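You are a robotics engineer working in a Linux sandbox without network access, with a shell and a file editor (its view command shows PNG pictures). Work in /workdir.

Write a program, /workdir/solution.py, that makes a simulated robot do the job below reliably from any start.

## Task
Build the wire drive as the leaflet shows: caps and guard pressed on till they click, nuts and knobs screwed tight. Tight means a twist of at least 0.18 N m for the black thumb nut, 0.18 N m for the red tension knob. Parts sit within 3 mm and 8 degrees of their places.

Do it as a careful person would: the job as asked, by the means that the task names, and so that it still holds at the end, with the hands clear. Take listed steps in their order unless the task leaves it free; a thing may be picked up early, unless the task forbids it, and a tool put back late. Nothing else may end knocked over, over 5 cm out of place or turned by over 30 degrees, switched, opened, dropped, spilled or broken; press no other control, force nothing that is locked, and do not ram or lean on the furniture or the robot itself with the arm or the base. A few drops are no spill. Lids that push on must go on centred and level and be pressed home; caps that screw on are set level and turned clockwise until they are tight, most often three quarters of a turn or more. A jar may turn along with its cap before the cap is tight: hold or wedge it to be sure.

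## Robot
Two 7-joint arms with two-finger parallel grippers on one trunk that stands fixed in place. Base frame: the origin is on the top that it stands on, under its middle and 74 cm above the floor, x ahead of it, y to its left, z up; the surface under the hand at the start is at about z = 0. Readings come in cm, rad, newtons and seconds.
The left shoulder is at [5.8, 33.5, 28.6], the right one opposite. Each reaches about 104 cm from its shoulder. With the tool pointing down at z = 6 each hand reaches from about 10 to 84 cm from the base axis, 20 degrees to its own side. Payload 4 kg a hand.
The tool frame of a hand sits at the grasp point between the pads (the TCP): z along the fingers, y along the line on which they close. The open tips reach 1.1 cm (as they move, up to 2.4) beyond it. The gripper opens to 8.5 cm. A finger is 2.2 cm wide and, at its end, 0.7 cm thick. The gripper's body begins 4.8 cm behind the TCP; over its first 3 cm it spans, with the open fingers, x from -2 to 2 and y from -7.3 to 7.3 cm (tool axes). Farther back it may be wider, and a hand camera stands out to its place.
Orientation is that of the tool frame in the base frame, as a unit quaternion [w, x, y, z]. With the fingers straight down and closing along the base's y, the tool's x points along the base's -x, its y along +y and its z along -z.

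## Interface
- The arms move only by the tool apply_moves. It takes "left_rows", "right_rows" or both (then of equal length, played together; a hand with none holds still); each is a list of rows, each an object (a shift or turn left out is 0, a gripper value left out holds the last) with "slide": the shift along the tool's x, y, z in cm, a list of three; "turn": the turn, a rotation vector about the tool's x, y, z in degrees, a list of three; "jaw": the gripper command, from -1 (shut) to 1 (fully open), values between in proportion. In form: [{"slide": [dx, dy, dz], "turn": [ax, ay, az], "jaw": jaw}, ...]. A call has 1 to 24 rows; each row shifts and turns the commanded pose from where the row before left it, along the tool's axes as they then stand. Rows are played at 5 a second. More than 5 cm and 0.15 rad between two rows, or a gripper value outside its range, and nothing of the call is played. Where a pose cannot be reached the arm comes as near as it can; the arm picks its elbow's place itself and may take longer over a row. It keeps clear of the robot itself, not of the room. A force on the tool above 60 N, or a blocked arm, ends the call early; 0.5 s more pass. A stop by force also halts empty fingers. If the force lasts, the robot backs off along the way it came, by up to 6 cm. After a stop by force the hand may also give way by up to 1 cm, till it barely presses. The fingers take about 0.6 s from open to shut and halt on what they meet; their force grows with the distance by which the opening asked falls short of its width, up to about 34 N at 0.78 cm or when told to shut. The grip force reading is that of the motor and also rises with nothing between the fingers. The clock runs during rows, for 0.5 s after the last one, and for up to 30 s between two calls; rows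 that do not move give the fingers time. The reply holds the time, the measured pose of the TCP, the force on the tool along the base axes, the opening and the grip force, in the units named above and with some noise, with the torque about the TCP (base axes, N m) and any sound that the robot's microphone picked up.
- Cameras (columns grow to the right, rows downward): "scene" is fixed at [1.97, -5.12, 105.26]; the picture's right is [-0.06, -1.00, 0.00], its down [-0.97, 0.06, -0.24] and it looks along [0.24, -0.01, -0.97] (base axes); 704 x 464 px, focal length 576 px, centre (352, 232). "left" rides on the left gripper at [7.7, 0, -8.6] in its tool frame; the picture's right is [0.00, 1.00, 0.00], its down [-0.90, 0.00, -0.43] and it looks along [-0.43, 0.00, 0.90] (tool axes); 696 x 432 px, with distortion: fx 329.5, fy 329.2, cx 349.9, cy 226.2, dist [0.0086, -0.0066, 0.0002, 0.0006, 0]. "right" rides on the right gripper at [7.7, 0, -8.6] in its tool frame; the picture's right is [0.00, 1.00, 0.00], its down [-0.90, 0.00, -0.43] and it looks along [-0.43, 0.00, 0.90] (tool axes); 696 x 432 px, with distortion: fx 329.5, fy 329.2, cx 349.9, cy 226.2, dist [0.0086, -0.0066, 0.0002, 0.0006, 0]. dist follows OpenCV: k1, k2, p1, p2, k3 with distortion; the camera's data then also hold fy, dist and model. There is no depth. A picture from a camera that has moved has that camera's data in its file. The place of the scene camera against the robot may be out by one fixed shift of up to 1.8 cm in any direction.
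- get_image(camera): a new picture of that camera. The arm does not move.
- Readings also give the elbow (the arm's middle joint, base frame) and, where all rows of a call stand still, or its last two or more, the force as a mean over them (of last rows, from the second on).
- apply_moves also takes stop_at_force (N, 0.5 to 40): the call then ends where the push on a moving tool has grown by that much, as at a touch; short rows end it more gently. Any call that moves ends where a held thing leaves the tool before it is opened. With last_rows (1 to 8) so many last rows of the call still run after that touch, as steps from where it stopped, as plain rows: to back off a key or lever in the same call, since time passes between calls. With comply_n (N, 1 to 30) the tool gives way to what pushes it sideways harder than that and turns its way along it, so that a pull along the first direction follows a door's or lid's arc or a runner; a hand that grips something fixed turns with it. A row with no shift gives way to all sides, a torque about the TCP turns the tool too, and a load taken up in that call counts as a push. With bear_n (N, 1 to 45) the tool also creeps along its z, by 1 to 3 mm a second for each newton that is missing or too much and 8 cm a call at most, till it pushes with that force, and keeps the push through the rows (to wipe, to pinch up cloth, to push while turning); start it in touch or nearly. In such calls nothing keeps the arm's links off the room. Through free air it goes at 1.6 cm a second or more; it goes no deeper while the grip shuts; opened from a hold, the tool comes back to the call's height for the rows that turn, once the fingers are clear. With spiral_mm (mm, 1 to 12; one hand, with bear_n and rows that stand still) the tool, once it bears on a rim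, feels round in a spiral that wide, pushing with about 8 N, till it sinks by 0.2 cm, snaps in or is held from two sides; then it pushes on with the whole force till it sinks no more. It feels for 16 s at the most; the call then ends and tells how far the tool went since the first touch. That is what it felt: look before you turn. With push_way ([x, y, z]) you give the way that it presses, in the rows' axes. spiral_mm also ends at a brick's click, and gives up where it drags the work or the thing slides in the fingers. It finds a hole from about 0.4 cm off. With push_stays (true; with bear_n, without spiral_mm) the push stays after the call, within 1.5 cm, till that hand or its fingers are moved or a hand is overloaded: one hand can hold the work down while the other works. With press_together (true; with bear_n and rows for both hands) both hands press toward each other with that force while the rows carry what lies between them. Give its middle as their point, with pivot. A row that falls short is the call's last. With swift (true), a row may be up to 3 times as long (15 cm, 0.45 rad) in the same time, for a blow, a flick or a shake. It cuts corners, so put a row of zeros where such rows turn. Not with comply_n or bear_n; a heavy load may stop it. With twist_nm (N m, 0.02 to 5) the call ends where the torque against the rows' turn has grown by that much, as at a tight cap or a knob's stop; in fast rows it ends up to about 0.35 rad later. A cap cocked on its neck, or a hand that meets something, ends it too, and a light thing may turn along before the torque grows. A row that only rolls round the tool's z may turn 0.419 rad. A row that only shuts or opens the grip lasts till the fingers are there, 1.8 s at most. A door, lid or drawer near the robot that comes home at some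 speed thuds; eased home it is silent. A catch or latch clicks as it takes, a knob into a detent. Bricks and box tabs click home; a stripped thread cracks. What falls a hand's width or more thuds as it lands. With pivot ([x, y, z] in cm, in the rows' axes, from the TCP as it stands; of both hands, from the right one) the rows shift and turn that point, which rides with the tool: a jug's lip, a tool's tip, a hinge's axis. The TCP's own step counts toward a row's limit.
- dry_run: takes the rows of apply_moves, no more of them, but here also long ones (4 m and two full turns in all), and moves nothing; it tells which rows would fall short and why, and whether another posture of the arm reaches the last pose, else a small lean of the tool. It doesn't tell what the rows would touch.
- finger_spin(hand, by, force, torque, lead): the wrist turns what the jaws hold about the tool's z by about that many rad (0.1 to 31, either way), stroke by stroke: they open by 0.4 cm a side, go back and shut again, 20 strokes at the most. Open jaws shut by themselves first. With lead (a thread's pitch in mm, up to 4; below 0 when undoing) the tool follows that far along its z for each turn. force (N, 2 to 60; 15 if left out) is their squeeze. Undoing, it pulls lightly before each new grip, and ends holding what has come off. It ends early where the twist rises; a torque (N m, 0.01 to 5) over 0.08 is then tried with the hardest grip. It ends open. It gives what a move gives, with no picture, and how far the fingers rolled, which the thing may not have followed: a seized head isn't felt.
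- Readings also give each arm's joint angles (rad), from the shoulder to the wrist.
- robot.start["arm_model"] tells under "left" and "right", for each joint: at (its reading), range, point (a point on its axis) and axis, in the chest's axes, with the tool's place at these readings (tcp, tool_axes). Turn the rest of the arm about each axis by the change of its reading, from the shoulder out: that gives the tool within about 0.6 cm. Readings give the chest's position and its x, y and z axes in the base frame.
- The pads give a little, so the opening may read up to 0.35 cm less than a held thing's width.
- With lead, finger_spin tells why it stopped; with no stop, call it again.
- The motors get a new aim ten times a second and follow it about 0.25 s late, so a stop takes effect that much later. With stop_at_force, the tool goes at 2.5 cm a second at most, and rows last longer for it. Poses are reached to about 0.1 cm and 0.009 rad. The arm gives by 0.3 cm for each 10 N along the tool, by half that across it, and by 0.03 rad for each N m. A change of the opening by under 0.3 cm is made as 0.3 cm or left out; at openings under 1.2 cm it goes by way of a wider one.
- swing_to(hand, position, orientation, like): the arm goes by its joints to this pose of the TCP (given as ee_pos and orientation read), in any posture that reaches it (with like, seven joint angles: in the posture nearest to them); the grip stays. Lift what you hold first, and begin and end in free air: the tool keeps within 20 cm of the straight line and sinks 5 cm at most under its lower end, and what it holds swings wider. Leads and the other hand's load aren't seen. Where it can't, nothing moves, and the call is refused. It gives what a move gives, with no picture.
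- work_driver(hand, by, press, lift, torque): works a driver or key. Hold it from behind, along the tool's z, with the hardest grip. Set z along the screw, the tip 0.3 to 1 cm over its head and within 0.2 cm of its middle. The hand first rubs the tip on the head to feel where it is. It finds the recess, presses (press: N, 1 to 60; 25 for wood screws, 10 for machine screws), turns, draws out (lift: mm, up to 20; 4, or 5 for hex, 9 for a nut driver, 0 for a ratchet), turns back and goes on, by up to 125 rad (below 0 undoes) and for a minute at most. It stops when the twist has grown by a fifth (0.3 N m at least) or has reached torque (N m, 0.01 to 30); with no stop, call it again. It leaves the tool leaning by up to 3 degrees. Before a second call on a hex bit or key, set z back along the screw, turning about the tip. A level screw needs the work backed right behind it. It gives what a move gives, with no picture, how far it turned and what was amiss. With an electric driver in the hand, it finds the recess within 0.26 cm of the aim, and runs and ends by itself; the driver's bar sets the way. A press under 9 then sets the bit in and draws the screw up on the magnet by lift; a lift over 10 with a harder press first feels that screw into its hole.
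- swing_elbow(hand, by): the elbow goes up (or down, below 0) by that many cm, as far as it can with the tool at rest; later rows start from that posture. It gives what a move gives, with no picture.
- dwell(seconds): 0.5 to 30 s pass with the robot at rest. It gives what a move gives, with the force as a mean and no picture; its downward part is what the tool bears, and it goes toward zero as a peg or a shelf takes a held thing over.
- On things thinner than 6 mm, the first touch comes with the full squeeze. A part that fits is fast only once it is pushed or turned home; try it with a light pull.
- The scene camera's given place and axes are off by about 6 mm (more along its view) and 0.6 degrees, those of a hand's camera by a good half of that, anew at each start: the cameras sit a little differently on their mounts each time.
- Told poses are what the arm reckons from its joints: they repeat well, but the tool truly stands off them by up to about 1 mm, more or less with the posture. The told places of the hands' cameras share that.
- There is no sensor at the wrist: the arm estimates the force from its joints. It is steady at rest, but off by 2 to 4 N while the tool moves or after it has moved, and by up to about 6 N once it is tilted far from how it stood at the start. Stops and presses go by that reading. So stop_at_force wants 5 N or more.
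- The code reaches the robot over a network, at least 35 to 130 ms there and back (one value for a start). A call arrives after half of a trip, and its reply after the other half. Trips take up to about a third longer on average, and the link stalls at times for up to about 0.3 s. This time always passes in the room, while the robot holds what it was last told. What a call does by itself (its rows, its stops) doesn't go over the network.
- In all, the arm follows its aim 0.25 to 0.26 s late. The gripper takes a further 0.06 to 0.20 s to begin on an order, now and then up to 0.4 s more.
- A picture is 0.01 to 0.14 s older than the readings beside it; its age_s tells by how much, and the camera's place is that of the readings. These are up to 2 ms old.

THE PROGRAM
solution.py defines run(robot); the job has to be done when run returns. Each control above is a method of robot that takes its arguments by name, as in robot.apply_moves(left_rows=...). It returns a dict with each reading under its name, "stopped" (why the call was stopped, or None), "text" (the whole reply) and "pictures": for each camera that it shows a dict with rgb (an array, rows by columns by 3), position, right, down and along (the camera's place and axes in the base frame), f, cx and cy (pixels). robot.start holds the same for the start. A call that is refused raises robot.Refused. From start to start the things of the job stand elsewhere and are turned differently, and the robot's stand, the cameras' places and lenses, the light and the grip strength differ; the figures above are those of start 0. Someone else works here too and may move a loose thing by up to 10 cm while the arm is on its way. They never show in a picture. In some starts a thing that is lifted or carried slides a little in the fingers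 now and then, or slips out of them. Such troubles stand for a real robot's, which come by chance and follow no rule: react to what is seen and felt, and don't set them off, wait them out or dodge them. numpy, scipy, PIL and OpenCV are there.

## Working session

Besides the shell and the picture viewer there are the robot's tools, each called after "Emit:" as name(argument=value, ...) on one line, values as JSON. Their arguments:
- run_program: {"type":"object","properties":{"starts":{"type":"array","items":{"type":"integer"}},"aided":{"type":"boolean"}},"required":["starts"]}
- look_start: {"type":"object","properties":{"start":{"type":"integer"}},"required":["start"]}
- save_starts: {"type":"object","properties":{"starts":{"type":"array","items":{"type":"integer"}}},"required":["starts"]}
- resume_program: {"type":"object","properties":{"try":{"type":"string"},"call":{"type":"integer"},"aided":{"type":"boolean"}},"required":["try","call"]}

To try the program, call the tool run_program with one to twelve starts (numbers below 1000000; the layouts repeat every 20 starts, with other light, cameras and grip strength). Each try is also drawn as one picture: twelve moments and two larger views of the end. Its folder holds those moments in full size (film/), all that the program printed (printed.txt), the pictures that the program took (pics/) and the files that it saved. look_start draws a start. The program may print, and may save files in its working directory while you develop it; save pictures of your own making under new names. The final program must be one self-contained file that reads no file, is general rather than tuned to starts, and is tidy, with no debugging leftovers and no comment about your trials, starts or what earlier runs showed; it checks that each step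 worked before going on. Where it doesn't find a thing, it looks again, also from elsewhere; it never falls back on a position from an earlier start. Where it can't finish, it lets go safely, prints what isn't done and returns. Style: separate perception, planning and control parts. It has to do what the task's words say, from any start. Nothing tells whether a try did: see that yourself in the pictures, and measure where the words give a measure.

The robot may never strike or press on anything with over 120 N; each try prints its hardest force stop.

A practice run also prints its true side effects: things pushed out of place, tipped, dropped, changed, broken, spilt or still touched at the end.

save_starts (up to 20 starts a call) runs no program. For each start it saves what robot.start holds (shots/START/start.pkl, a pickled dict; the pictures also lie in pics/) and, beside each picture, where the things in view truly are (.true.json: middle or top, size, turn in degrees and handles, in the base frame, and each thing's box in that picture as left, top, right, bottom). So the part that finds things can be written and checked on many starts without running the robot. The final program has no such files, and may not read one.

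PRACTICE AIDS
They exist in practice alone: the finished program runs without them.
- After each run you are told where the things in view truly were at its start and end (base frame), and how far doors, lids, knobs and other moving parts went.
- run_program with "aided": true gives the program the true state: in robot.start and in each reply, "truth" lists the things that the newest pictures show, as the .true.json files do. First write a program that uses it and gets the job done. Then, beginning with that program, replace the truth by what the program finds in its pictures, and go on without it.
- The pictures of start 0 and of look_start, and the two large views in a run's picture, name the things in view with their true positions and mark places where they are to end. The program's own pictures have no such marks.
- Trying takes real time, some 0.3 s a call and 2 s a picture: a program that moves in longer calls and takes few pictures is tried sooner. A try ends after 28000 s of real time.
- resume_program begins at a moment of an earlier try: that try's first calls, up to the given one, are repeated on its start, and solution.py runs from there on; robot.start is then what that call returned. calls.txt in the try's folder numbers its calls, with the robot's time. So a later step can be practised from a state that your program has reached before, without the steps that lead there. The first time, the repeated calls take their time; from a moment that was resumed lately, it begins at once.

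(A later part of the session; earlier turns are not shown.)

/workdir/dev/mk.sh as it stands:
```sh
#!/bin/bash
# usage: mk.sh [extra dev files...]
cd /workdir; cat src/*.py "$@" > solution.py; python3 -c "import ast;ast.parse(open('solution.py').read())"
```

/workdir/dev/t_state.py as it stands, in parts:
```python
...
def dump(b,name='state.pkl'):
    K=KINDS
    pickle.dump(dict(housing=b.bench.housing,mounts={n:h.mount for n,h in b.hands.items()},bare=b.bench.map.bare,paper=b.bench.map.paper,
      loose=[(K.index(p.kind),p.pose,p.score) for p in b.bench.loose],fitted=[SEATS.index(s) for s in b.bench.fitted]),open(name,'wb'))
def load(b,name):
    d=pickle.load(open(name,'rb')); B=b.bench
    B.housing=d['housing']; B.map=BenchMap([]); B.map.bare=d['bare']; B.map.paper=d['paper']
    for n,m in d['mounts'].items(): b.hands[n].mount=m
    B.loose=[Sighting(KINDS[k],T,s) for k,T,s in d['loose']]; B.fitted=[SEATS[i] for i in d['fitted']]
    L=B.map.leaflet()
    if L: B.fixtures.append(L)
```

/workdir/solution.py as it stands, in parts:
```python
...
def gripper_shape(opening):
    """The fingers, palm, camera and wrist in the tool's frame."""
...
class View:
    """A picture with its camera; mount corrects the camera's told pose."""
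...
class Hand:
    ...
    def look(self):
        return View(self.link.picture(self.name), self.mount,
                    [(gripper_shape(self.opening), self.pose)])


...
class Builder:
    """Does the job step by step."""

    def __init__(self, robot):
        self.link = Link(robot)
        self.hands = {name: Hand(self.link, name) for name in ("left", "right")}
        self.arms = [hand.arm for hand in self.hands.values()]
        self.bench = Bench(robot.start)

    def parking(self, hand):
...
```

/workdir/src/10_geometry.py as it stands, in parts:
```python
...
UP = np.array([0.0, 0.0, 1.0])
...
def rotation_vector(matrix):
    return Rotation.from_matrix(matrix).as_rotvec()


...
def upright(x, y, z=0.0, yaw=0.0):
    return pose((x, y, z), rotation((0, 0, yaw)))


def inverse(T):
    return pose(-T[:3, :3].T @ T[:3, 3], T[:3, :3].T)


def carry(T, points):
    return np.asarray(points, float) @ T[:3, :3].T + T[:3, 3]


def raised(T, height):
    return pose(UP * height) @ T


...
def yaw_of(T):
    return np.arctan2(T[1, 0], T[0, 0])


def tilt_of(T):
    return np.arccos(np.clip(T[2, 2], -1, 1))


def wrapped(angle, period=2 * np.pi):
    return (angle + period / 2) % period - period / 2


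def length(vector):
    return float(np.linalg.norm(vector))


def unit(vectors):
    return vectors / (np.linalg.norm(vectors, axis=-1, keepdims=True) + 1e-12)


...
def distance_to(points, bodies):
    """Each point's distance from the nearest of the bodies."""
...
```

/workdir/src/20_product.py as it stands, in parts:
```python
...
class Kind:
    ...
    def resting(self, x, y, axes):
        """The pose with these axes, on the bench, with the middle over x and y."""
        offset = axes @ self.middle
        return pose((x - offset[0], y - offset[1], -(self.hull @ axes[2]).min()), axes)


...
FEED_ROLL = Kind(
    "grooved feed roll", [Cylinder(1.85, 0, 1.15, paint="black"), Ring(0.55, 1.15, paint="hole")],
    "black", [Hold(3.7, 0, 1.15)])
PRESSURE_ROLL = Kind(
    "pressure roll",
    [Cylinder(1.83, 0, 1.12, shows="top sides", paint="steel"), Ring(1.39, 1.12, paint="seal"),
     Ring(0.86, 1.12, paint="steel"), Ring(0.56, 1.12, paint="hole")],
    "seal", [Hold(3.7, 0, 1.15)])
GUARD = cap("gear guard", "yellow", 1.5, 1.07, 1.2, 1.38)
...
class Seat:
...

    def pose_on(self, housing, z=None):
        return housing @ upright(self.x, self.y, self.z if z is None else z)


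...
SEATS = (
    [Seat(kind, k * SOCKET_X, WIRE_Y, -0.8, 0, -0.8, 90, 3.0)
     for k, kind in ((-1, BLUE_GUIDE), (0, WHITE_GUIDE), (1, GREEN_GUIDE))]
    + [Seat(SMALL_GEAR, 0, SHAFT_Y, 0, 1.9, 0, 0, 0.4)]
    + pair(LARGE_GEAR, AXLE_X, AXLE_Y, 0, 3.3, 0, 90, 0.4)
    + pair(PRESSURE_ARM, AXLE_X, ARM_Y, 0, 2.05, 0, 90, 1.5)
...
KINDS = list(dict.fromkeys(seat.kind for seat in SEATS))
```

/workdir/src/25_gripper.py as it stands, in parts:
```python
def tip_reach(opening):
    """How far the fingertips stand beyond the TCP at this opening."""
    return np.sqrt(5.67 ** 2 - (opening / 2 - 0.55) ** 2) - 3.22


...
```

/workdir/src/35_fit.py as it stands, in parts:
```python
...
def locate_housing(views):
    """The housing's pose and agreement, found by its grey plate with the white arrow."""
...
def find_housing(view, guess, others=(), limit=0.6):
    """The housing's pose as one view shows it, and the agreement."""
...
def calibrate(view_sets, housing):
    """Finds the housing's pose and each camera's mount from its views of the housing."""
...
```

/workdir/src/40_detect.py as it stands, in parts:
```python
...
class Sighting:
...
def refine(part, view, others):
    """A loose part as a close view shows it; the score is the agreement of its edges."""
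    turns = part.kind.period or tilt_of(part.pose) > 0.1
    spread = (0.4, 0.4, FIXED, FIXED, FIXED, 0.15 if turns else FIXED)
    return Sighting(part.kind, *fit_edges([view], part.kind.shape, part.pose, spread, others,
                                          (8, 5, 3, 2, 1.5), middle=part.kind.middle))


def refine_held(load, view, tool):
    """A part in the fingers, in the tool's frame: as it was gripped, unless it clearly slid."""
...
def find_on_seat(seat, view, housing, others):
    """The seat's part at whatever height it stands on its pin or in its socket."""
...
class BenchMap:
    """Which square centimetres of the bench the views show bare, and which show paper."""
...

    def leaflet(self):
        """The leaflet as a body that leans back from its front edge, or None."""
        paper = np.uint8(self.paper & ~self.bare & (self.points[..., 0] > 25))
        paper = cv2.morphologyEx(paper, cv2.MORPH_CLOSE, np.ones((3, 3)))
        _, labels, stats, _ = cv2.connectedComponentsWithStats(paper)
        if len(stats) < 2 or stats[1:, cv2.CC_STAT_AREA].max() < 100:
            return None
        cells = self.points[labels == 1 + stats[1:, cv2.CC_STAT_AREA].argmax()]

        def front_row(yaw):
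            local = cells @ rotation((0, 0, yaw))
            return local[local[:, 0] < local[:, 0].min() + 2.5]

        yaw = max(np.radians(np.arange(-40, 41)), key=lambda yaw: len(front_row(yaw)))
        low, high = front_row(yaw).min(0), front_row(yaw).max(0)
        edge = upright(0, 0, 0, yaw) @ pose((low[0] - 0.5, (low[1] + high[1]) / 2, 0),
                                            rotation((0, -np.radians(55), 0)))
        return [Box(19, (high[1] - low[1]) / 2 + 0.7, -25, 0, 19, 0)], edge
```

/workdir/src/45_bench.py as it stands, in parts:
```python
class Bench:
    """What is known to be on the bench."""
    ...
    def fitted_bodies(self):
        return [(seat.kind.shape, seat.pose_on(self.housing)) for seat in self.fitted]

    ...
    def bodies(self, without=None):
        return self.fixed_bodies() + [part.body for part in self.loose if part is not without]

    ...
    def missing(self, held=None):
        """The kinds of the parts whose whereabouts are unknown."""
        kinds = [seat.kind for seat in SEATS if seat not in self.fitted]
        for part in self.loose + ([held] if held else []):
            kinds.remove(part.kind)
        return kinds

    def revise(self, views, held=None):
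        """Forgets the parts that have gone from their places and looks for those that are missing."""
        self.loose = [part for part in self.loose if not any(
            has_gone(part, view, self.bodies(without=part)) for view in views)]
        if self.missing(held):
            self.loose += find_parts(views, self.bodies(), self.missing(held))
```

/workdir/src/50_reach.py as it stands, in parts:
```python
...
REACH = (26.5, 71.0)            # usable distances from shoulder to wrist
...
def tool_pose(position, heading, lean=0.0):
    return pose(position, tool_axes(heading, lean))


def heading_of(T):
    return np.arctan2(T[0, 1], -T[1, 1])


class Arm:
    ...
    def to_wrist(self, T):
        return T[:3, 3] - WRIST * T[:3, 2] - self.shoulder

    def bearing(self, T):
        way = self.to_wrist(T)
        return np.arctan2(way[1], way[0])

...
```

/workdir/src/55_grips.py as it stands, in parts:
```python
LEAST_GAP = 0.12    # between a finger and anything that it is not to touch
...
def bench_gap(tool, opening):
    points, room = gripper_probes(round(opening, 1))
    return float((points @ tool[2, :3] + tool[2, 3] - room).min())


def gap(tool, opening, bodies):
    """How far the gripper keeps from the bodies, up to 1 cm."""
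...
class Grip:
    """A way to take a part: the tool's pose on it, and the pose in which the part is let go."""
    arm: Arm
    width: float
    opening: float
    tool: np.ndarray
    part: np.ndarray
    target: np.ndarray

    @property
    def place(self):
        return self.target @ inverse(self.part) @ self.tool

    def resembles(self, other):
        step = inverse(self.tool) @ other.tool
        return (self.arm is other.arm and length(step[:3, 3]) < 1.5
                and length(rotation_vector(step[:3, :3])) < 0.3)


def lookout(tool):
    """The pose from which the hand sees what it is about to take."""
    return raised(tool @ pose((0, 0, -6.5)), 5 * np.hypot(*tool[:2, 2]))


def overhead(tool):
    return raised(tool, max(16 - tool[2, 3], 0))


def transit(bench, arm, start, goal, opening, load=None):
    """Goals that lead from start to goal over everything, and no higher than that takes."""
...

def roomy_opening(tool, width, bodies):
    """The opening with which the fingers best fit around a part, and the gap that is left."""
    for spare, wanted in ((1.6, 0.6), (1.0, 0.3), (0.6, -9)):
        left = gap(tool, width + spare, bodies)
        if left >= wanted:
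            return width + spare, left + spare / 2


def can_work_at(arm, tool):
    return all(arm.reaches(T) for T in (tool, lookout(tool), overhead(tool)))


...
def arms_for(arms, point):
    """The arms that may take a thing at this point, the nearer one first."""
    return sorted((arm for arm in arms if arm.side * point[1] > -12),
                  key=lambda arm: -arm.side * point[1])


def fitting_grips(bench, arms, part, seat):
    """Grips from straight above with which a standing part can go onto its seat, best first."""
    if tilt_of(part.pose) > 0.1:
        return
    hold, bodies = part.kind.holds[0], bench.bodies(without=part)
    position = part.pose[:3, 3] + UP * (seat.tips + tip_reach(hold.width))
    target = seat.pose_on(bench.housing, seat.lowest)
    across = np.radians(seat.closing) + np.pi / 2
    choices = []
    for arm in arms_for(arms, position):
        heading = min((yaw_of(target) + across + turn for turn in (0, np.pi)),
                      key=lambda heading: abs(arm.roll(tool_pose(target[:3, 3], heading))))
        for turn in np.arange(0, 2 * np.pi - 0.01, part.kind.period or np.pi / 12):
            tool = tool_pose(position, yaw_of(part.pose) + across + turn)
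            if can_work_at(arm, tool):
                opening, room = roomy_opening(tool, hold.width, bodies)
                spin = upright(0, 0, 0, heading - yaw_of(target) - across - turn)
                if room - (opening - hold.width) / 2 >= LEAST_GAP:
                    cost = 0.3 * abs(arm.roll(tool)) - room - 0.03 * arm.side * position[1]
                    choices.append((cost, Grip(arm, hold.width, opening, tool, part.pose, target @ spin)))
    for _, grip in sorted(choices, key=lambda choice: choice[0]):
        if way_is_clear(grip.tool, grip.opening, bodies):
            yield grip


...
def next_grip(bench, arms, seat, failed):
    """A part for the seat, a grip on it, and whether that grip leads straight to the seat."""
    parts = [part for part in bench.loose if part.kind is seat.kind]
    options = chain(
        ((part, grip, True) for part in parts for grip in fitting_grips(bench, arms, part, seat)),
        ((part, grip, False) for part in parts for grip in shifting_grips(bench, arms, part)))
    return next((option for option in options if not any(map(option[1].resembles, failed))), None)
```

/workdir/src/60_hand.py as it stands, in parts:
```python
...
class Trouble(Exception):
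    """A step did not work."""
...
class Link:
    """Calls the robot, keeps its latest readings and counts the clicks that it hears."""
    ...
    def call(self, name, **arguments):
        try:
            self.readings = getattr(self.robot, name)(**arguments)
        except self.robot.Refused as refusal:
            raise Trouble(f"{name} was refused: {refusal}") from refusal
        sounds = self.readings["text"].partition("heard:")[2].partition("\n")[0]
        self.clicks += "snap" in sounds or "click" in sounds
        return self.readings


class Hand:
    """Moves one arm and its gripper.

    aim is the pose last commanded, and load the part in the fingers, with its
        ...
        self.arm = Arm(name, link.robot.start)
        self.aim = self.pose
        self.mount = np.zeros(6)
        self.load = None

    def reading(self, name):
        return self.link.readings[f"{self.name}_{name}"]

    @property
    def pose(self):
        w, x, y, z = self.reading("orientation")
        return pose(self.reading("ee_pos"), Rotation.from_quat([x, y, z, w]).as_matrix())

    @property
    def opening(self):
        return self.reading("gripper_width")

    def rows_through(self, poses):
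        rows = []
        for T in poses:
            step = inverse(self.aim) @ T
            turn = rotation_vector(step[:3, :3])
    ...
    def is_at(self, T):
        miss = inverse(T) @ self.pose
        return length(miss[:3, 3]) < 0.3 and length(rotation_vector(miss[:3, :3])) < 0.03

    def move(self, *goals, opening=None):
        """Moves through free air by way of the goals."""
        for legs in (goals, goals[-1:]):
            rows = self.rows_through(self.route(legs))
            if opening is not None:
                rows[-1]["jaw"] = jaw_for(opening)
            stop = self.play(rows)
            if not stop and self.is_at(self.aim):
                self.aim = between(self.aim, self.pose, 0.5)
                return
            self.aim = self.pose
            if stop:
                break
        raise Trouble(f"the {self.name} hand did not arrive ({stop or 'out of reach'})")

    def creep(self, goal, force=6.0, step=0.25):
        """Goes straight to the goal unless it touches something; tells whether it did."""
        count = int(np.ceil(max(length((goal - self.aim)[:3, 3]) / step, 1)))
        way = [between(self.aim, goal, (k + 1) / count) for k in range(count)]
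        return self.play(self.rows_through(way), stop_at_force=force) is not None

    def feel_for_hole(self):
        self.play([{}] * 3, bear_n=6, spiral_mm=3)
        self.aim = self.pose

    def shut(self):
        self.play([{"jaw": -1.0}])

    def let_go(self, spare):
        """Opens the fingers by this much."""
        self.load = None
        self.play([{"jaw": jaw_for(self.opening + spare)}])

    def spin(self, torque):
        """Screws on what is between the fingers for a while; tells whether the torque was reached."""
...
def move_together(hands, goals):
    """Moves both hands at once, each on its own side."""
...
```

```bash
cd /workdir; sed -i 's/rows\[-1\]\["jaw"\]/rows[0]["jaw"]/' src/60_hand.py
cat > src/70_build.py <<'EOF'


ATTEMPTS = 8            # for each part
TIGHT_TORQUE = 0.3      # N m, well over the twist that counts as tight
SURVEY = [(26, 30, 0), (50, 22, 0), (44, 46, 0)]    # x, y toward the hand's own side, heading
SECOND_SURVEY = [(32, 50, -80), (58, 40, 30), (50, 20, 70), (30, 20, -30), (44, 46, 0)]


class Builder:
    """Does the job step by step."""

    def __init__(self, robot):
        self.link = Link(robot)
        self.hands = [Hand(self.link, name) for name in ("left", "right")]
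        self.hand = self.hands[0]
        self.bench = Bench(robot.start)
        self.grip = None
        self.failed = []

    def build(self):
        self.get_bearings()
        for seat in SEATS:
            self.install(seat)

    # Getting about

    def go(self, goal, opening=None):
        hand = self.hand
        hand.move(*transit(self.bench, hand.arm, hand.aim, goal, opening or hand.opening, hand.load),
                  opening=opening)

    def park(self):
        parking = tool_pose((44, 46 * self.hand.arm.side, 34), 0)
        if length((self.hand.aim - parking)[:3, 3]) > 1:
            self.go(parking)

    def use(self, arm):
        """Makes this arm the working one, once the other is out of its way."""
        if self.hand.arm is not arm:
            self.park()
            self.hand = next(hand for hand in self.hands if hand.arm is arm)

    def look(self):
        view = self.hand.look()
        self.bench.revise([view], self.hand.load)
        return view

    # Finding things

    def survey(self, places):
        """Each hand's views of its half of the bench."""
        views = [[], []]
        for x, y, heading in places:
            move_together(self.hands, [
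                tool_pose((x, y * hand.arm.side, 34), np.radians(heading) * hand.arm.side)
                for hand in self.hands])
            for hand, own in zip(self.hands, views):
                own.append(hand.look())
        return views

    def circle(self, point, heights=(17, 26, 17)):
        """The working hand's views of a point from three sides."""
        arm, views = self.hand.arm, []
        for roll, height in zip((80, 0, -80), heights):
            self.go(viewpoint(arm, point, height, arm.side * np.radians(roll)))
            views.append(self.hand.look())
        return views

    def get_bearings(self):
        """Finds the housing, corrects the cameras' mounts on it, and finds the parts."""
        views = [[], []]
        for places in (SURVEY, SECOND_SURVEY):
            views = [old + new for old, new in zip(views, self.survey(places))]
            housing, agreed = locate_housing(views[0][1::2] + views[1][1::2])
            if agreed < 0.6:
                continue
            for hand, own in zip(self.hands, views):
                self.use(hand.arm)
                own += self.circle(housing[:3, 3])
            if calibration := calibrate(views, housing):
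                break
            self.park()
        else:
            raise Trouble("the housing was not found")
        self.bench.housing, (self.hands[0].mount, self.hands[1].mount) = calibration
        self.bench.chart(views[0] + views[1])

    def search(self, kind):
        """Looks from other places, and if need be starts afresh, until a part of this kind shows."""
        for places, afresh in ((SURVEY, False), (SECOND_SURVEY, False), (SURVEY, True)):
            if any(part.kind is kind for part in self.bench.loose):
                return
            self.park()
            if afresh:
                self.bench.loose = []
            self.bench.revise(sum(self.survey(places), []))
        if not any(part.kind is kind for part in self.bench.loose):
            raise Trouble("the part was not found")

    # Handling a part

    def approach(self, part, grip):
        """Looks at a part from close by; returns the grip as corrected, or None if the part has gone."""
        self.use(grip.arm)
        self.go(lookout(grip.tool), grip.opening)
        view = self.look()
        if part not in self.bench.loose:
            return None
        self.bench.loose.remove(part)
        seen = refine(part, view, self.bench.bodies())
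        if seen.score < 0.45:
            self.bench.revise([view] + self.circle(part.middle))
            return None
        self.bench.loose.append(seen)
        return replace(grip, tool=seen.pose @ inverse(grip.part) @ grip.tool, part=seen.pose)

    def pick(self, kind, grip):
        hand = self.hand
        self.bench.loose = [part for part in self.bench.loose if part.pose is not grip.part]
        if hand.creep(grip.tool, 8, 0.5) and not hand.is_at(grip.tool):
            raise Trouble("the fingers met something on their way down")
        hand.shut()
        if not -0.35 < hand.opening - grip.width < 0.15:
            hand.let_go(1.0)
            raise Trouble("the fingers did not close on the part")
        held = inverse(hand.pose) @ grip.part
        held[1, 3] -= carry(held, kind.middle)[1]
        hand.load = Sighting(kind, held)

    def check_load(self, view):
        seen = refine_held(self.hand.load, view, self.hand.pose)
        if seen.score < 0.45:
            raise Trouble("the part is not in the fingers as it was taken")
        self.hand.load = seen

    def put_down(self, target):
        """Sets the part in the fingers down on the bench."""
        hand, kind = self.hand, self.hand.load.kind
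        place = target @ inverse(hand.load.pose)
        depth = min(0.3, bench_gap(place, hand.opening) - 0.05)
        hand.creep(raised(place, -depth), 5, 0.15)
        x, y, _ = carry(hand.pose @ hand.load.pose, kind.middle)
        hand.let_go(1.5)
        self.bench.loose.append(Sighting(kind, kind.resting(x, y, target[:3, :3])))
        hand.move(lookout(hand.aim))

    def shift(self, grip):
        """Carries the part in the fingers to the grip's target on the bench."""
        self.go(raised(grip.target @ inverse(self.hand.load.pose), 5))
        self.check_load(self.look())
        if gap(grip.place, grip.width + 2, [part.body for part in self.bench.loose]) < 0.3:
            raise Trouble("the spot for the part is no longer free")
        self.hand.move(raised(grip.target @ inverse(self.hand.load.pose), 1))
        self.put_down(grip.target)

    def fetch(self, seat):
        """Takes a part for the seat, after standing it up or moving it into the open if need be."""
        for _ in range(6):
            self.search(seat.kind)
            option = next_grip(self.bench, [hand.arm for hand in self.hands], seat, self.failed)
            if not option:
                self.failed = []
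                self.bench.loose = [part for part in self.bench.loose if part.kind is not seat.kind]
                raise Trouble("there is no way to take the part")
            part, grip, direct = option
            self.failed.append(grip)
            self.grip = self.approach(part, grip)
            if self.grip:
                self.pick(seat.kind, self.grip)
            self.failed.pop()
            if self.grip and direct:
                return
            if self.grip:
                self.shift(self.grip)
        raise Trouble("the part could not be taken")

    # Working on the housing

    def sight_housing(self, view, others):
        for limit in (0.2, 1.2):
            housing, agreed = find_housing(view, self.bench.housing, others, limit)
            if agreed > 0.6:
                self.bench.housing = housing
                return
        raise Trouble("the housing is not where it was")

    def insert(self, seat):
        """Brings the part in the fingers down onto its pin or into its socket."""
        hand, bench = self.hand, self.bench

        def tool_at(z):
            T = seat.pose_on(bench.housing, z) @ turn @ inverse(hand.load.pose)
            return T

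        def height():
            return carry(inverse(bench.housing) @ hand.pose, hand.load.pose[:3, 3])[2]

        turn = turn_on_seat(seat, bench.housing, hand.arm, hand.load)
        for _ in range(3):
            self.go(tool_at(max(seat.entry + 0.8, 4.1))) if height() > 5 or not _ else hand.move(tool_at(4.1))
            view = hand.look()
            self.check_load(view)
            self.sight_housing(view, bench.fitted_bodies() + [(seat.kind.shape, hand.pose @ hand.load.pose)])
            hand.move(tool_at(seat.entry + 0.3))
            goal = seat.lowest - (0 if seat.drops else 0.35)
            for _ in range(4):
                before = height()
                hand.creep(raised(hand.aim, goal - before), 6, 0.2)
                if height() < seat.lowest + 0.13:
                    return
                if before - height() < 0.3 or height() > seat.entry - 0.15:
                    hand.feel_for_hole() if not seat.drops or height() > seat.lowest + 0.3 else None
            hand.move(raised(hand.aim, 4.1 - height()))
        raise Trouble("the part does not go onto its seat")

    def step_back(self):
        self.hand.move(raised(self.hand.aim, 5))

    def press(self, seat):
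        """Presses a cap or the guard with the shut fingers until it clicks."""
        hand, clicks = self.hand, self.link.clicks
        top = seat.pose_on(self.bench.housing, seat.z + seat.kind.height)[:3, 3]
        tool = pose(top + UP * tip_reach(0), hand.aim[:3, :3])
        hand.shut()
        for force in (22, 30, 38):
            hand.move(raised(tool, 0.9))
            hand.creep(raised(tool, -0.06 * force), force, 0.15)
            if self.link.clicks > clicks:
                hand.move(raised(tool, 5), opening=4.0)
                return
        raise Trouble("the part did not click")

    def screw(self):
        if not any(self.hand.spin(TIGHT_TORQUE) for _ in range(6)):
            raise Trouble("the part does not get tight")

    def sight_seat(self, seat):
        """The seat's part as the working hand sees it, and its pose in the seat's frame."""
        view = self.hand.look()
        others = self.bench.fitted_bodies()
        self.sight_housing(view, others + [(seat.kind.shape, seat.pose_on(self.bench.housing))])
        seen = find_on_seat(seat, view, self.bench.housing, others)
        return seen, inverse(seat.pose_on(self.bench.housing)) @ seen.pose

    def confirm(self, seat):
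        seen, off = self.sight_seat(seat)
        if seen.score < 0.4 or length(off[:3, 3]) > 0.25 or tilt_of(off) > 0.1:
            raise Trouble("the part is not home")

    def fasten(self, seat):
        if seat.kind.fastening == "screw":
            self.screw()
        else:
            self.hand.let_go(0.5)
        self.step_back()
        if seat.kind.fastening == "click":
            self.press(seat)

    def recover(self, seat):
        """Empties the hand and finds out where the seat's part is; tells whether it is home."""
        hand = self.hand
        if hand.load:
            self.go(raised(self.grip.tool, 1))
            self.put_down(self.grip.part)
            return False
        place = hand.pose[:3, 3]
        hand.move(overhead(hand.aim), opening=None)
        self.bench.revise(self.circle(place, (22, 26, 22)))
        return False

    def install(self, seat):
        """Fits the seat's part, starting again after any trouble."""
        for attempt in range(ATTEMPTS):
            try:
                if not (attempt and self.recover(seat)):
                    self.fetch(seat)
                    self.insert(seat)
                    self.fasten(seat)
                    self.confirm(seat)
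                self.bench.fitted.append(seat)
                return
            except Trouble as trouble:
                print(f"{seat.kind.name}: {trouble}")
        raise Trouble(f"the {seat.kind.name} could not be fitted")

    def withdraw(self):
        """Sets down whatever is in the fingers and takes the hands clear."""
        try:
            if self.hand.load:
                self.go(raised(self.grip.tool, 1))
                self.put_down(self.grip.part)
            self.park()
        except Trouble as trouble:
            print(f"withdrawing: {trouble}")


def run(robot):
    builder = Builder(robot)
    try:
        builder.build()
    except Trouble as trouble:
        left = [seat.kind.name for seat in SEATS if seat not in builder.bench.fitted]
        print(f"Not finished, because {trouble}. Still to fit: {', '.join(left)}.")
    else:
        print("The wire drive is built.")
    builder.withdraw()
EOF
python3 - <<'EOF'
p='/workdir/src/45_bench.py'; s=open(p).read()
s=s.replace('''    def revise(self''','''    def chart(self, views):
        """Finds the parts, the bare bench and the leaflet."""
        self.revise(views)
        self.map = BenchMap(views)
        if leaflet := self.map.leaflet([part.body for part in self.loose]):
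            self.fixtures.append(leaflet)

    def revise(self''')
open(p,'w').write(s)
p='/workdir/src/40_detect.py'; s=open(p).read()
s=s.replace('def leaflet(self):','def leaflet(self, parts):')
s=s.replace('''        paper = np.uint8(self.paper & ~self.bare & (self.points[..., 0] > 25))
''','''        apart = distance_to(self.points.reshape(-1, 3), parts).reshape(self.bare.shape) > 2
        paper = np.uint8(self.paper & ~self.bare & apart & (self.points[..., 0] > 25))
''')
open(p,'w').write(s)
p='/workdir/src/20_product.py'; s=open(p).read()
s=s.replace('''    def pose_on(''','''    @property
    def drops(self):
        """Whether the part is let go before it rests on anything."""
        return self.kind in (FEED_ROLL, PRESSURE_ROLL, GUARD)

    def pose_on(''')
open(p,'w').write(s)
p='/workdir/src/55_grips.py'; s=open(p).read()
s=s.replace('''def roomy_opening(''','''def viewpoint(arm, point, height, roll):
    """A pose within reach from which the hand's camera looks down on a point."""
    heading = arm.bearing(tool_pose(point, 0)) + roll
    tool = tool_pose(carry(upright(*point[:2], height, heading), (-2, 0, 0)), heading)
    way = arm.to_wrist(tool)
    near, far = (np.sqrt(max(limit ** 2 - way[2] ** 2, 0)) for limit in REACH)
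    tool[:2, 3] += (np.clip(length(way[:2]), max(near, 20), far) - length(way[:2])) * unit(way[:2])
    return tool


def roomy_opening(''')
s=s.replace('''def fitting_grips(''','''def tool_on_seat(seat, housing, arm):
    """The tool's pose when it has brought the seat's part as low as it can."""
    tips = seat.pose_on(housing, seat.lowest + seat.tips)[:3, 3]
    heading = yaw_of(housing) + np.radians(seat.closing)
    return min((tool_pose(tips + UP * tip_reach(seat.kind.holds[0].width), heading + turn)
                for turn in (np.pi / 2, -np.pi / 2)), key=lambda tool: abs(arm.roll(tool)))


def turn_on_seat(seat, housing, arm, load):
    """The turn about its axis with which the part in the fingers goes onto its seat."""
    yaw = yaw_of(inverse(housing) @ tool_on_seat(seat, housing, arm) @ load.pose)
    return upright(0, 0, 0, yaw - (wrapped(yaw, seat.kind.period) if seat.kind.period else 0))


def fitting_grips(''')
a=s.index('    target = seat.pose_on(bench.housing, seat.lowest)'); b=s.index('    for _, grip in sorted(choices, key=lambda choice: choice[0]):\n        if way_is')
s=s[:a]+'''    across = yaw_of(part.pose) + np.radians(seat.closing) + np.pi / 2
    turns = np.arange(0, 2 * np.pi - 0.01, part.kind.period or np.pi / 12)
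    choices = []
    for arm, turn in product(arms_for(arms, position), turns):
        tool = tool_pose(position, across + turn)
        if can_work_at(arm, tool):
            opening, room = roomy_opening(tool, hold.width, bodies)
            if room - (opening - hold.width) / 2 >= LEAST_GAP:
                cost = 0.3 * abs(arm.roll(tool)) - room - 0.03 * arm.side * position[1]
                choices.append((cost, Grip(arm, hold.width, opening, tool, part.pose)))
'''+s[b:]
s=s.replace('''    target: np.ndarray
''','''    target: np.ndarray = None
''').replace('''"""A way to take a part: the tool's pose on it, and the pose in which the part is let go."""''','''"""A way to take a part: the tool's pose on it and, to shift it, the pose in which it is let go."""''')
open(p,'w').write(s)
EOF
cat > dev/t_log.py <<'EOF'

# ---- dev trace
import pickle,time,os
np.set_printoptions(precision=2,suppress=True,linewidth=200)
_T=open('trace.txt','w'); _N=[0]; _B=[None]; _PICS=[]; _t0=time.process_time()
def note(*a): print(*a,file=_T,flush=True)
_print=print
def print(*a,**k):
    _print(*a,**k)
    if 'file' not in k: note('!!',*a)
_call=Link.call
def _logged(self,name,**k):
    _N[0]+=1; b=_B[0]
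    r=_call(self,name,**k)
    h=next((h for h in b.hands if h.name==(k.get('hand') or k.get('camera')) or h.name+'_rows' in k),b.hand)
    t=r['text']; extra=' '.join(l for l in t.split('\n') if l.startswith(('heard','stopped','fingers rolled')))
    extra=extra.replace('the force on the tool changed by as much as was asked','FORCE').split('; the commanded pose')[0][:200]
    opts={a:v for a,v in k.items() if not a.endswith('rows') and a not in('hand','camera')}
    note(' #%d %.0fs %s %s'%(_N[0],r['clock'],name[:5],h.name[0]),len(k.get(h.name+'_rows',[])) or '',opts or '',h.pose[:3,3],'h%.0f w%.2f'%(np.degrees(heading_of(h.pose)),h.opening),'F',h.reading('contact_force'),extra)
    if name=='get_image':
        B=b.bench
        _PICS.append(dict(n=_N[0],hand=h.name,pose=h.pose,opening=h.opening,mount=h.mount,housing=B.housing,fitted=len(B.fitted),load=h.load and (KINDS.index(h.load.kind),h.load.pose),
            loose=[(KINDS.index(p.kind),p.pose,p.score) for p in B.loose],truth=r.get('truth'),bare=np.packbits(B.map.bare),paper=np.packbits(B.map.paper)))
        pickle.dump(_PICS,open('pics.pkl','wb'))
    return r
Link.call=_logged
_init=Builder.__init__
def _i(self,robot): _B[0]=self; _init(self,robot); pickle.dump({k:v for k,v in robot.start.items() if k!='pictures'},open('start.pkl','wb'))
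Builder.__init__=_i
def _wrap(owner,name,after=None,before=None):
    f=owner[name] if isinstance(owner,dict) else getattr(owner,name)
    def g(*a,**k):
        s=before and before(*a,**k)
        r=f(*a,**k)
        if after: after(r,s,*a,**k)
        return r
    owner.__setitem__(name,g) if isinstance(owner,dict) else setattr(owner,name,g)
def _truth(kind,point):
    tr=_B[0].link.readings.get('truth') or []
    tr=tr.get('things',[]) if isinstance(tr,dict) else tr
    c=[t for t in tr if t['name']==kind.name and 'centre' in t]
    if not c: return ''
    t=min(c,key=lambda t:length(np.array(t['centre'])-point)); return 'TRUE-d %s tilt %s'%(np.array(t['centre'])-point,t.get('tilt'))
def _d(p): return '%s%s %s %.2f'%(p.kind.name,'*%.0f'%np.degrees(tilt_of(p.pose)) if tilt_of(p.pose)>.1 else '',p.middle,p.score)
G=globals()
_wrap(Builder,'install',before=lambda s,seat:note('== %d %s cpu %.0f'%(SEATS.index(seat),seat.kind.name,time.process_time()-_t0)))
for _n in ('recover','shift','press','screw','insert'): _wrap(Builder,_n,before=(lambda n:lambda *a:note('-',n))(_n))
_wrap(G,'refine',lambda r,s,p,*a:note('  seen',_d(r),r.middle-p.middle,_truth(r.kind,r.middle)))
_wrap(G,'refine_held',lambda r,s,l,v,tool:note('  held',r.middle-l.middle,np.degrees(rotation_vector(r.pose[:3,:3]@l.pose[:3,:3].T)),'%.2f'%r.score,_truth(r.kind,carry(tool,r.middle))))
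_wrap(Builder,'sight_housing',lambda r,s,b,*a:note('  housing',(b.bench.housing-s)[:3,3],'%.2f'%np.degrees(wrapped(yaw_of(b.bench.housing)-yaw_of(s)))),lambda b,*a:b.bench.housing)
_wrap(G,'find_on_seat',lambda r,s,seat,v,H,o:note('  onseat',(inverse(seat.pose_on(H))@r.pose)[:3,3],'tilt %.1f'%np.degrees(tilt_of(r.pose)),'%.2f'%r.score,_truth(r.kind,r.middle)))
_wrap(G,'next_grip',lambda r,s,*a:note('  grip',r and (_d(r[0]),r[1].arm.name,'direct' if r[2] else 'shift','open %.1f'%r[1].opening,'lean %.0f'%np.degrees(np.arctan2(r[1].tool[2,0],-r[1].tool[2,2])))))
def _rev(r,s,B,*a):
    gone=[p for p in s if p not in B.loose]; new=[p for p in B.loose if p not in s]
    if gone or new: note('  revise gone:',[_d(p) for p in gone],'new:',[_d(p) for p in new],'missing',[k.name for k in B.missing(*a[1:])])
_wrap(Bench,'revise',_rev,lambda B,*a:list(B.loose))
def _cr(r,s,h,*a,**k):
    b=_B[0]
    if h.load and b.bench.housing is not None: note('    part at',carry(inverse(b.bench.housing)@h.pose,h.load.pose[:3,3]))
_wrap(Hand,'creep',_cr); _wrap(Hand,'feel_for_hole',_cr)
EOF
dev/mk.sh dev/t_log.py
```

```text
(no output)
```

```bash
cd /workdir; python3 - <<'EOF'
p='/workdir/src/70_build.py'; s=open(p).read()
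a=s.index('    def insert('); b=s.index('    def step_back(')
s=s[:a]+'''    def load_height(self):
        return (inverse(self.bench.housing) @ self.hand.pose @ self.hand.load.pose)[2, 3]

    def lower(self, seat):
        """Lowers the part, feeling for its hole where it is blocked; tells whether it got down."""
        goal = seat.lowest - (0 if seat.drops else 0.35)
        for _ in range(5):
            start = self.load_height()
            if start > seat.lowest + 0.05:
                self.hand.creep(raised(self.hand.aim, goal - start), 6, 0.2)
            if self.load_height() < seat.lowest + 0.13:
                return True
            if start - self.load_height() < 0.45:
                self.hand.feel_for_hole()
        return False

    def insert(self, seat):
        """Brings the part in the fingers down onto its pin or into its socket."""
        hand, bench = self.hand, self.bench
        turn = turn_on_seat(seat, bench.housing, hand.arm, hand.load)

        def tool_at(z):
            return seat.pose_on(bench.housing, z) @ turn @ inverse(hand.load.pose)

        self.go(tool_at(HOVER))
        for _ in range(3):
            view = hand.look()
            self.check_load(view)
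            self.sight_housing(view, [(seat.kind.shape, hand.pose @ hand.load.pose)])
            hand.move(tool_at(seat.entry + 0.3))
            if self.lower(seat):
                return
            hand.move(raised(hand.aim, HOVER - self.load_height()))
        raise Trouble("the part does not go onto its seat")

'''+s[b:]
s=s.replace('''self.bench.housing, others, limit)''','''self.bench.housing,
                                           self.bench.fitted_bodies() + others, limit)''')
s=s.replace('''        others = self.bench.fitted_bodies()
        self.sight_housing(view, others + [(seat.kind.shape, seat.pose_on(self.bench.housing))])
        seen = find_on_seat(seat, view, self.bench.housing, others)''','''        self.sight_housing(view, [(seat.kind.shape, seat.pose_on(self.bench.housing))])
        seen = find_on_seat(seat, view, self.bench.housing, self.bench.fitted_bodies())''')
s=s.replace('''TIGHT_TORQUE =''','''HOVER = 4.1             # a part's height over the plate while the hand takes aim
TIGHT_TORQUE =''')
open(p,'w').write(s)
EOF
dev/mk.sh dev/t_log.py
```

```text
(no output)
```

Emit:
run_program(starts=[1,2], aided=true)

```text
start 1: the program crashed; ended at 6 s after 3 calls; force stops 0; side effects: none; picture: runs/017_start1/film.png
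truly, at the start (base frame, cm): small gear middle [35.9, 24.4, 0.6], turned -123.0 degrees; blue wire guide middle [47.4, 19.8, 2.0], turned 46.0 degrees; white wire guide middle [18.8, 19.0, 2.0], turned -49.0 degrees; green wire guide middle [25.8, -21.5, 2.0], turned 60.0 degrees; large gear middle [45.4, 13.4, 0.6], turned -97.0 degrees; grooved feed roll middle [36.6, 9.9, 0.6], turned -87.0 degrees; pressure arm middle [8.9, -16.6, 1.6], turned 103.0 degrees; pressure roll middle [28.0, -37.5, 0.6], turned -134.0 degrees; large gear middle [22.2, 36.4, 0.6], turned 67.0 degrees; grooved feed roll middle [33.2, 16.2, 0.6], turned 92.0 degrees; pressure arm middle [53.9, -34.0, 1.6], turned 42.0 degrees; pressure roll middle [38.1, -33.6, 0.6], turned -166.0 degrees; gear guard middle [30.5, 8.5, 0.7], turned -113.0 degrees; black thumb nut middle [54.4, 24.8, 1.5], turned 34.0 degrees; axle cap middle [13.7, -11.1, 0.6], turned 29.0 degrees; red tension knob middle [44.7, -41.7, 1.1], turned -6.0 degrees
truly, at the end (base frame, cm): small gear middle [35.9, 24.4, 0.6], turned -123.0 degrees; blue wire guide middle [47.4, 19.8, 2.0], turned 46.0 degrees; white wire guide middle [18.8, 19.0, 2.0], turned -49.0 degrees; green wire guide middle [25.8, -21.5, 2.0], turned 60.0 degrees; large gear middle [45.4, 13.4, 0.6], turned -97.0 degrees; grooved feed roll middle [36.6, 9.9, 0.6], turned -87.0 degrees; pressure arm middle [8.9, -16.6, 1.6], turned 103.0 degrees; pressure roll middle [28.0, -37.5, 0.6], turned -134.0 degrees; large gear middle [22.2, 36.4, 0.6], turned 67.0 degrees; grooved feed roll middle [33.2, 16.2, 0.6], turned 92.0 degrees; pressure arm middle [53.9, -34.0, 1.6], turned 42.0 degrees; pressure roll middle [38.1, -33.6, 0.6], turned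 -166.0 degrees; gear guard middle [30.5, 8.5, 0.7], turned -113.0 degrees; black thumb nut middle [54.4, 24.8, 1.5], turned 34.0 degrees; axle cap middle [13.7, -11.1, 0.6], turned 29.0 degrees; black thumb nut middle [47.7, 26.0, 1.5], turned 26.0 degrees
Traceback (most recent call last):
  File "solution.py", line 1841, in run
    builder.build()
    ~~~~~~~~~~~~~^^
  File "solution.py", line 1556, in build
    self.get_bearings()
    ~~~~~~~~~~~~~~~~~^^
  File "solution.py", line 1608, in get_bearings
    views = [old + new for old, new in zip(views, self.survey(places))]
                                                  ~~~~~~~~~~~^^^^^^^^
  File "solution.py", line 1593, in survey
    own.append(hand.look())
               ~~~~~~~~~^^
  File "solution.py", line 1514, in look
    picture = self.link.call("get_image", camera=self.name)["pictures"][self.name]
              ~~~~~~~~~~~~~~^^^^^^^^^^^^^^^^^^^^^^^^^^^^^^^
  File "solution.py", line 1866, in _logged
    note(' #%d %.0fs %s %s'%(_N[0],r['clock'],name[:5],h.name[0]),len(k.get(h.name+'_rows',[])) or '',opts or '',h.pose[:3,3],'h%.0f w%.2f'%(np.degrees(heading_of(h.pose)),h.opening),'F',h.reading('contact_force'),extra)
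                                   ~^^^^^^^^^
KeyError: 'clock'

start 2: the program crashed; ended at 6 s after 3 calls; force stops 0; side effects: none; picture: runs/017_start2/film.png
truly, at the start (base frame, cm): small gear middle [13.2, -1.4, 0.6], turned -176.0 degrees; blue wire guide middle [41.4, 38.5, 2.0], turned 151.0 degrees; white wire guide middle [48.0, 33.9, 2.0], turned 150.0 degrees; green wire guide middle [38.4, 44.5, 2.0], turned -165.0 degrees; large gear middle [20.3, 5.4, 0.6], turned -103.0 degrees; grooved feed roll middle [22.8, 39.6, 0.6], turned 20.0 degrees; pressure arm middle [20.1, -15.0, 1.6], turned 57.0 degrees; pressure roll middle [55.9, -22.3, 0.6], turned -75.0 degrees; large gear middle [23.4, 23.6, 0.6], turned -17.0 degrees; grooved feed roll middle [41.1, 23.7, 0.6], turned -25.0 degrees; pressure arm middle [40.8, -27.5, 1.6], turned -100.0 degrees; pressure roll middle [29.9, -18.6, 0.6], turned 39.0 degrees; gear guard middle [48.2, -24.2, 0.7], turned -96.0 degrees; black thumb nut middle [18.7, 29.9, 1.5], turned 139.0 degrees; axle cap middle [31.8, -24.7, 0.6], turned 164.0 degrees; red tension knob middle [45.9, -17.1, 1.1], turned -39.0 degrees
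truly, at the end (base frame, cm): small gear middle [13.2, -1.4, 0.6], turned -176.0 degrees; blue wire guide middle [41.4, 38.5, 2.0], turned 151.0 degrees; white wire guide middle [48.0, 33.9, 2.0], turned 150.0 degrees; green wire guide middle [38.4, 44.5, 2.0], turned -165.0 degrees; large gear middle [20.3, 5.4, 0.6], turned -103.0 degrees; grooved feed roll middle [22.8, 39.6, 0.6], turned 20.0 degrees; pressure arm middle [20.1, -15.0, 1.6], turned 57.0 degrees; pressure roll middle [55.9, -22.3, 0.6], turned -75.0 degrees; large gear middle [23.4, 23.6, 0.6], turned -17.0 degrees; grooved feed roll middle [41.1, 23.7, 0.6], turned -25.0 degrees; pressure arm middle [40.8, -27.5, 1.6], turned -100.0 degrees; pressure roll middle [29.9, -18.6, 0.6], turned 39.0 degrees; gear guard middle [48.2, -24.2, 0.7], turned -96.0 degrees; black thumb nut middle [18.7, 29.9, 1.5], turned 139.0 degrees; axle cap middle [31.8, -24.7, 0.6], turned 164.0 degrees; red tension knob middle [45.9, -17.1, 1.1], turned -39.0 degrees
Traceback (most recent call last):
  File "solution.py", line 1841, in run
    builder.build()
    ~~~~~~~~~~~~~^^
  File "solution.py", line 1556, in build
    self.get_bearings()
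    ~~~~~~~~~~~~~~~~~^^
  File "solution.py", line 1608, in get_bearings
    views = [old + new for old, new in zip(views, self.survey(places))]
                                                  ~~~~~~~~~~~^^^^^^^^
  File "solution.py", line 1593, in survey
    own.append(hand.look())
               ~~~~~~~~~^^
  File "solution.py", line 1514, in look
    picture = self.link.call("get_image", camera=self.name)["pictures"][self.name]
              ~~~~~~~~~~~~~~^^^^^^^^^^^^^^^^^^^^^^^^^^^^^^^
  File "solution.py", line 1866, in _logged
    note(' #%d %.0fs %s %s'%(_N[0],r['clock'],name[:5],h.name[0]),len(k.get(h.name+'_rows',[])) or '',opts or '',h.pose[:3,3],'h%.0f w%.2f'%(np.degrees(heading_of(h.pose)),h.opening),'F',h.reading('contact_force'),extra)
                                   ~^^^^^^^^^
KeyError: 'clock'
```

```bash
cd /workdir; python3 - <<'EOF'
p='/workdir/src/60_hand.py'; s=open(p).read()
s=s.replace('''        return self.readings

''','''        return self.readings

    def picture(self, camera):
        return self.robot.get_image(camera=camera)["pictures"][camera]

''',1)
s=s.replace('''        picture = self.link.call("get_image", camera=self.name)["pictures"][self.name]
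        return View(picture, self.mount, [(gripper_shape(self.opening), self.pose)])''','''        return View(self.link.picture(self.name), self.mount,
                    [(gripper_shape(self.opening), self.pose)])''')
open(p,'w').write(s)
p='/workdir/dev/t_log.py'; s=open(p).read()
a=s.index("    if name=='get_image':"); b=s.index('_init=Builder')
s=s[:a]+'''    return r
Link.call=_logged
_TR=[None]
def _pic(self,camera):
    _N[0]+=1; b=_B[0]; B=b.bench; h=next(h for h in b.hands if h.name==camera)
    r=self.robot.get_image(camera=camera); _TR[0]=r.get('truth'); note(' #%d picture'%_N[0],camera)
    _PICS.append(dict(n=_N[0],hand=h.name,pose=h.pose,opening=h.opening,mount=h.mount,housing=B.housing,fitted=len(B.fitted),load=h.load and (KINDS.index(h.load.kind),h.load.pose),
        loose=[(KINDS.index(p.kind),p.pose,p.score) for p in B.loose],truth=r.get('truth'),bare=np.packbits(B.map.bare),paper=np.packbits(B.map.paper)))
    pickle.dump(_PICS,open('pics.pkl','wb'))
    return r['pictures'][camera]
Link.picture=_pic
'''+s[b:]
s=s.replace("tr=_B[0].link.readings.get('truth') or []","tr=_TR[0] or []")
open(p,'w').write(s)
EOF
dev/mk.sh dev/t_log.py; python3 -m pyflakes solution.py 2>&1 | head
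```

```text
python3.13: No module named pyflakes
```

Emit:
run_program(starts=[1], aided=true)

```text
start 1: the program ran to its end; ended at 1406 s after 393 calls; force stops 0; side effects: none; picture: runs/018_start1/film.png
truly, at the start (base frame, cm): small gear middle [35.9, 24.4, 0.6], turned -123.0 degrees; blue wire guide middle [47.4, 19.8, 2.0], turned 46.0 degrees; white wire guide middle [18.8, 19.0, 2.0], turned -49.0 degrees; green wire guide middle [25.8, -21.5, 2.0], turned 60.0 degrees; large gear middle [45.4, 13.4, 0.6], turned -97.0 degrees; grooved feed roll middle [36.6, 9.9, 0.6], turned -87.0 degrees; pressure arm middle [8.9, -16.6, 1.6], turned 103.0 degrees; pressure roll middle [28.0, -37.5, 0.6], turned -134.0 degrees; large gear middle [22.2, 36.4, 0.6], turned 67.0 degrees; grooved feed roll middle [33.2, 16.2, 0.6], turned 92.0 degrees; pressure arm middle [53.9, -34.0, 1.6], turned 42.0 degrees; pressure roll middle [38.1, -33.6, 0.6], turned -166.0 degrees; gear guard middle [30.5, 8.5, 0.7], turned -113.0 degrees; black thumb nut middle [54.4, 24.8, 1.5], turned 34.0 degrees; axle cap middle [13.7, -11.1, 0.6], turned 29.0 degrees; red tension knob middle [44.7, -41.7, 1.1], turned -6.0 degrees
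truly, at the end (base frame, cm): small gear middle [29.6, -6.0, 5.0], turned -107.0 degrees; blue wire guide middle [32.9, 1.5, 5.6], turned -91.0 degrees; white wire guide middle [32.8, -6.0, 5.6], turned 90.0 degrees; green wire guide middle [32.9, -13.5, 5.6], turned -89.0 degrees; large gear middle [31.0, -2.4, 5.0], turned -157.0 degrees; grooved feed roll middle [31.0, -2.4, 6.2], turned -72.0 degrees; pressure arm middle [34.8, -9.6, 6.0], turned -90.0 degrees; pressure roll middle [34.8, -9.6, 6.2], turned -117.0 degrees; large gear middle [31.0, -9.6, 5.0], turned 67.0 degrees; grooved feed roll middle [31.0, -9.6, 6.2], turned -11.0 degrees; pressure arm middle [34.8, -2.4, 5.9], turned -90.0 degrees; pressure roll middle [34.8, -2.4, 6.2], turned 175.0 degrees; gear guard middle [29.6, -6.0, 6.3], turned -52.0 degrees; black thumb nut middle [31.0, -2.4, 8.3], turned 19.0 degrees; axle cap middle [34.8, -9.6, 7.5], turned 104.0 degrees; red tension knob middle [34.8, 0.3, 7.7], turned 132.0 degrees
blue wire guide: the fingers met something on their way down
The wire drive is built.
```

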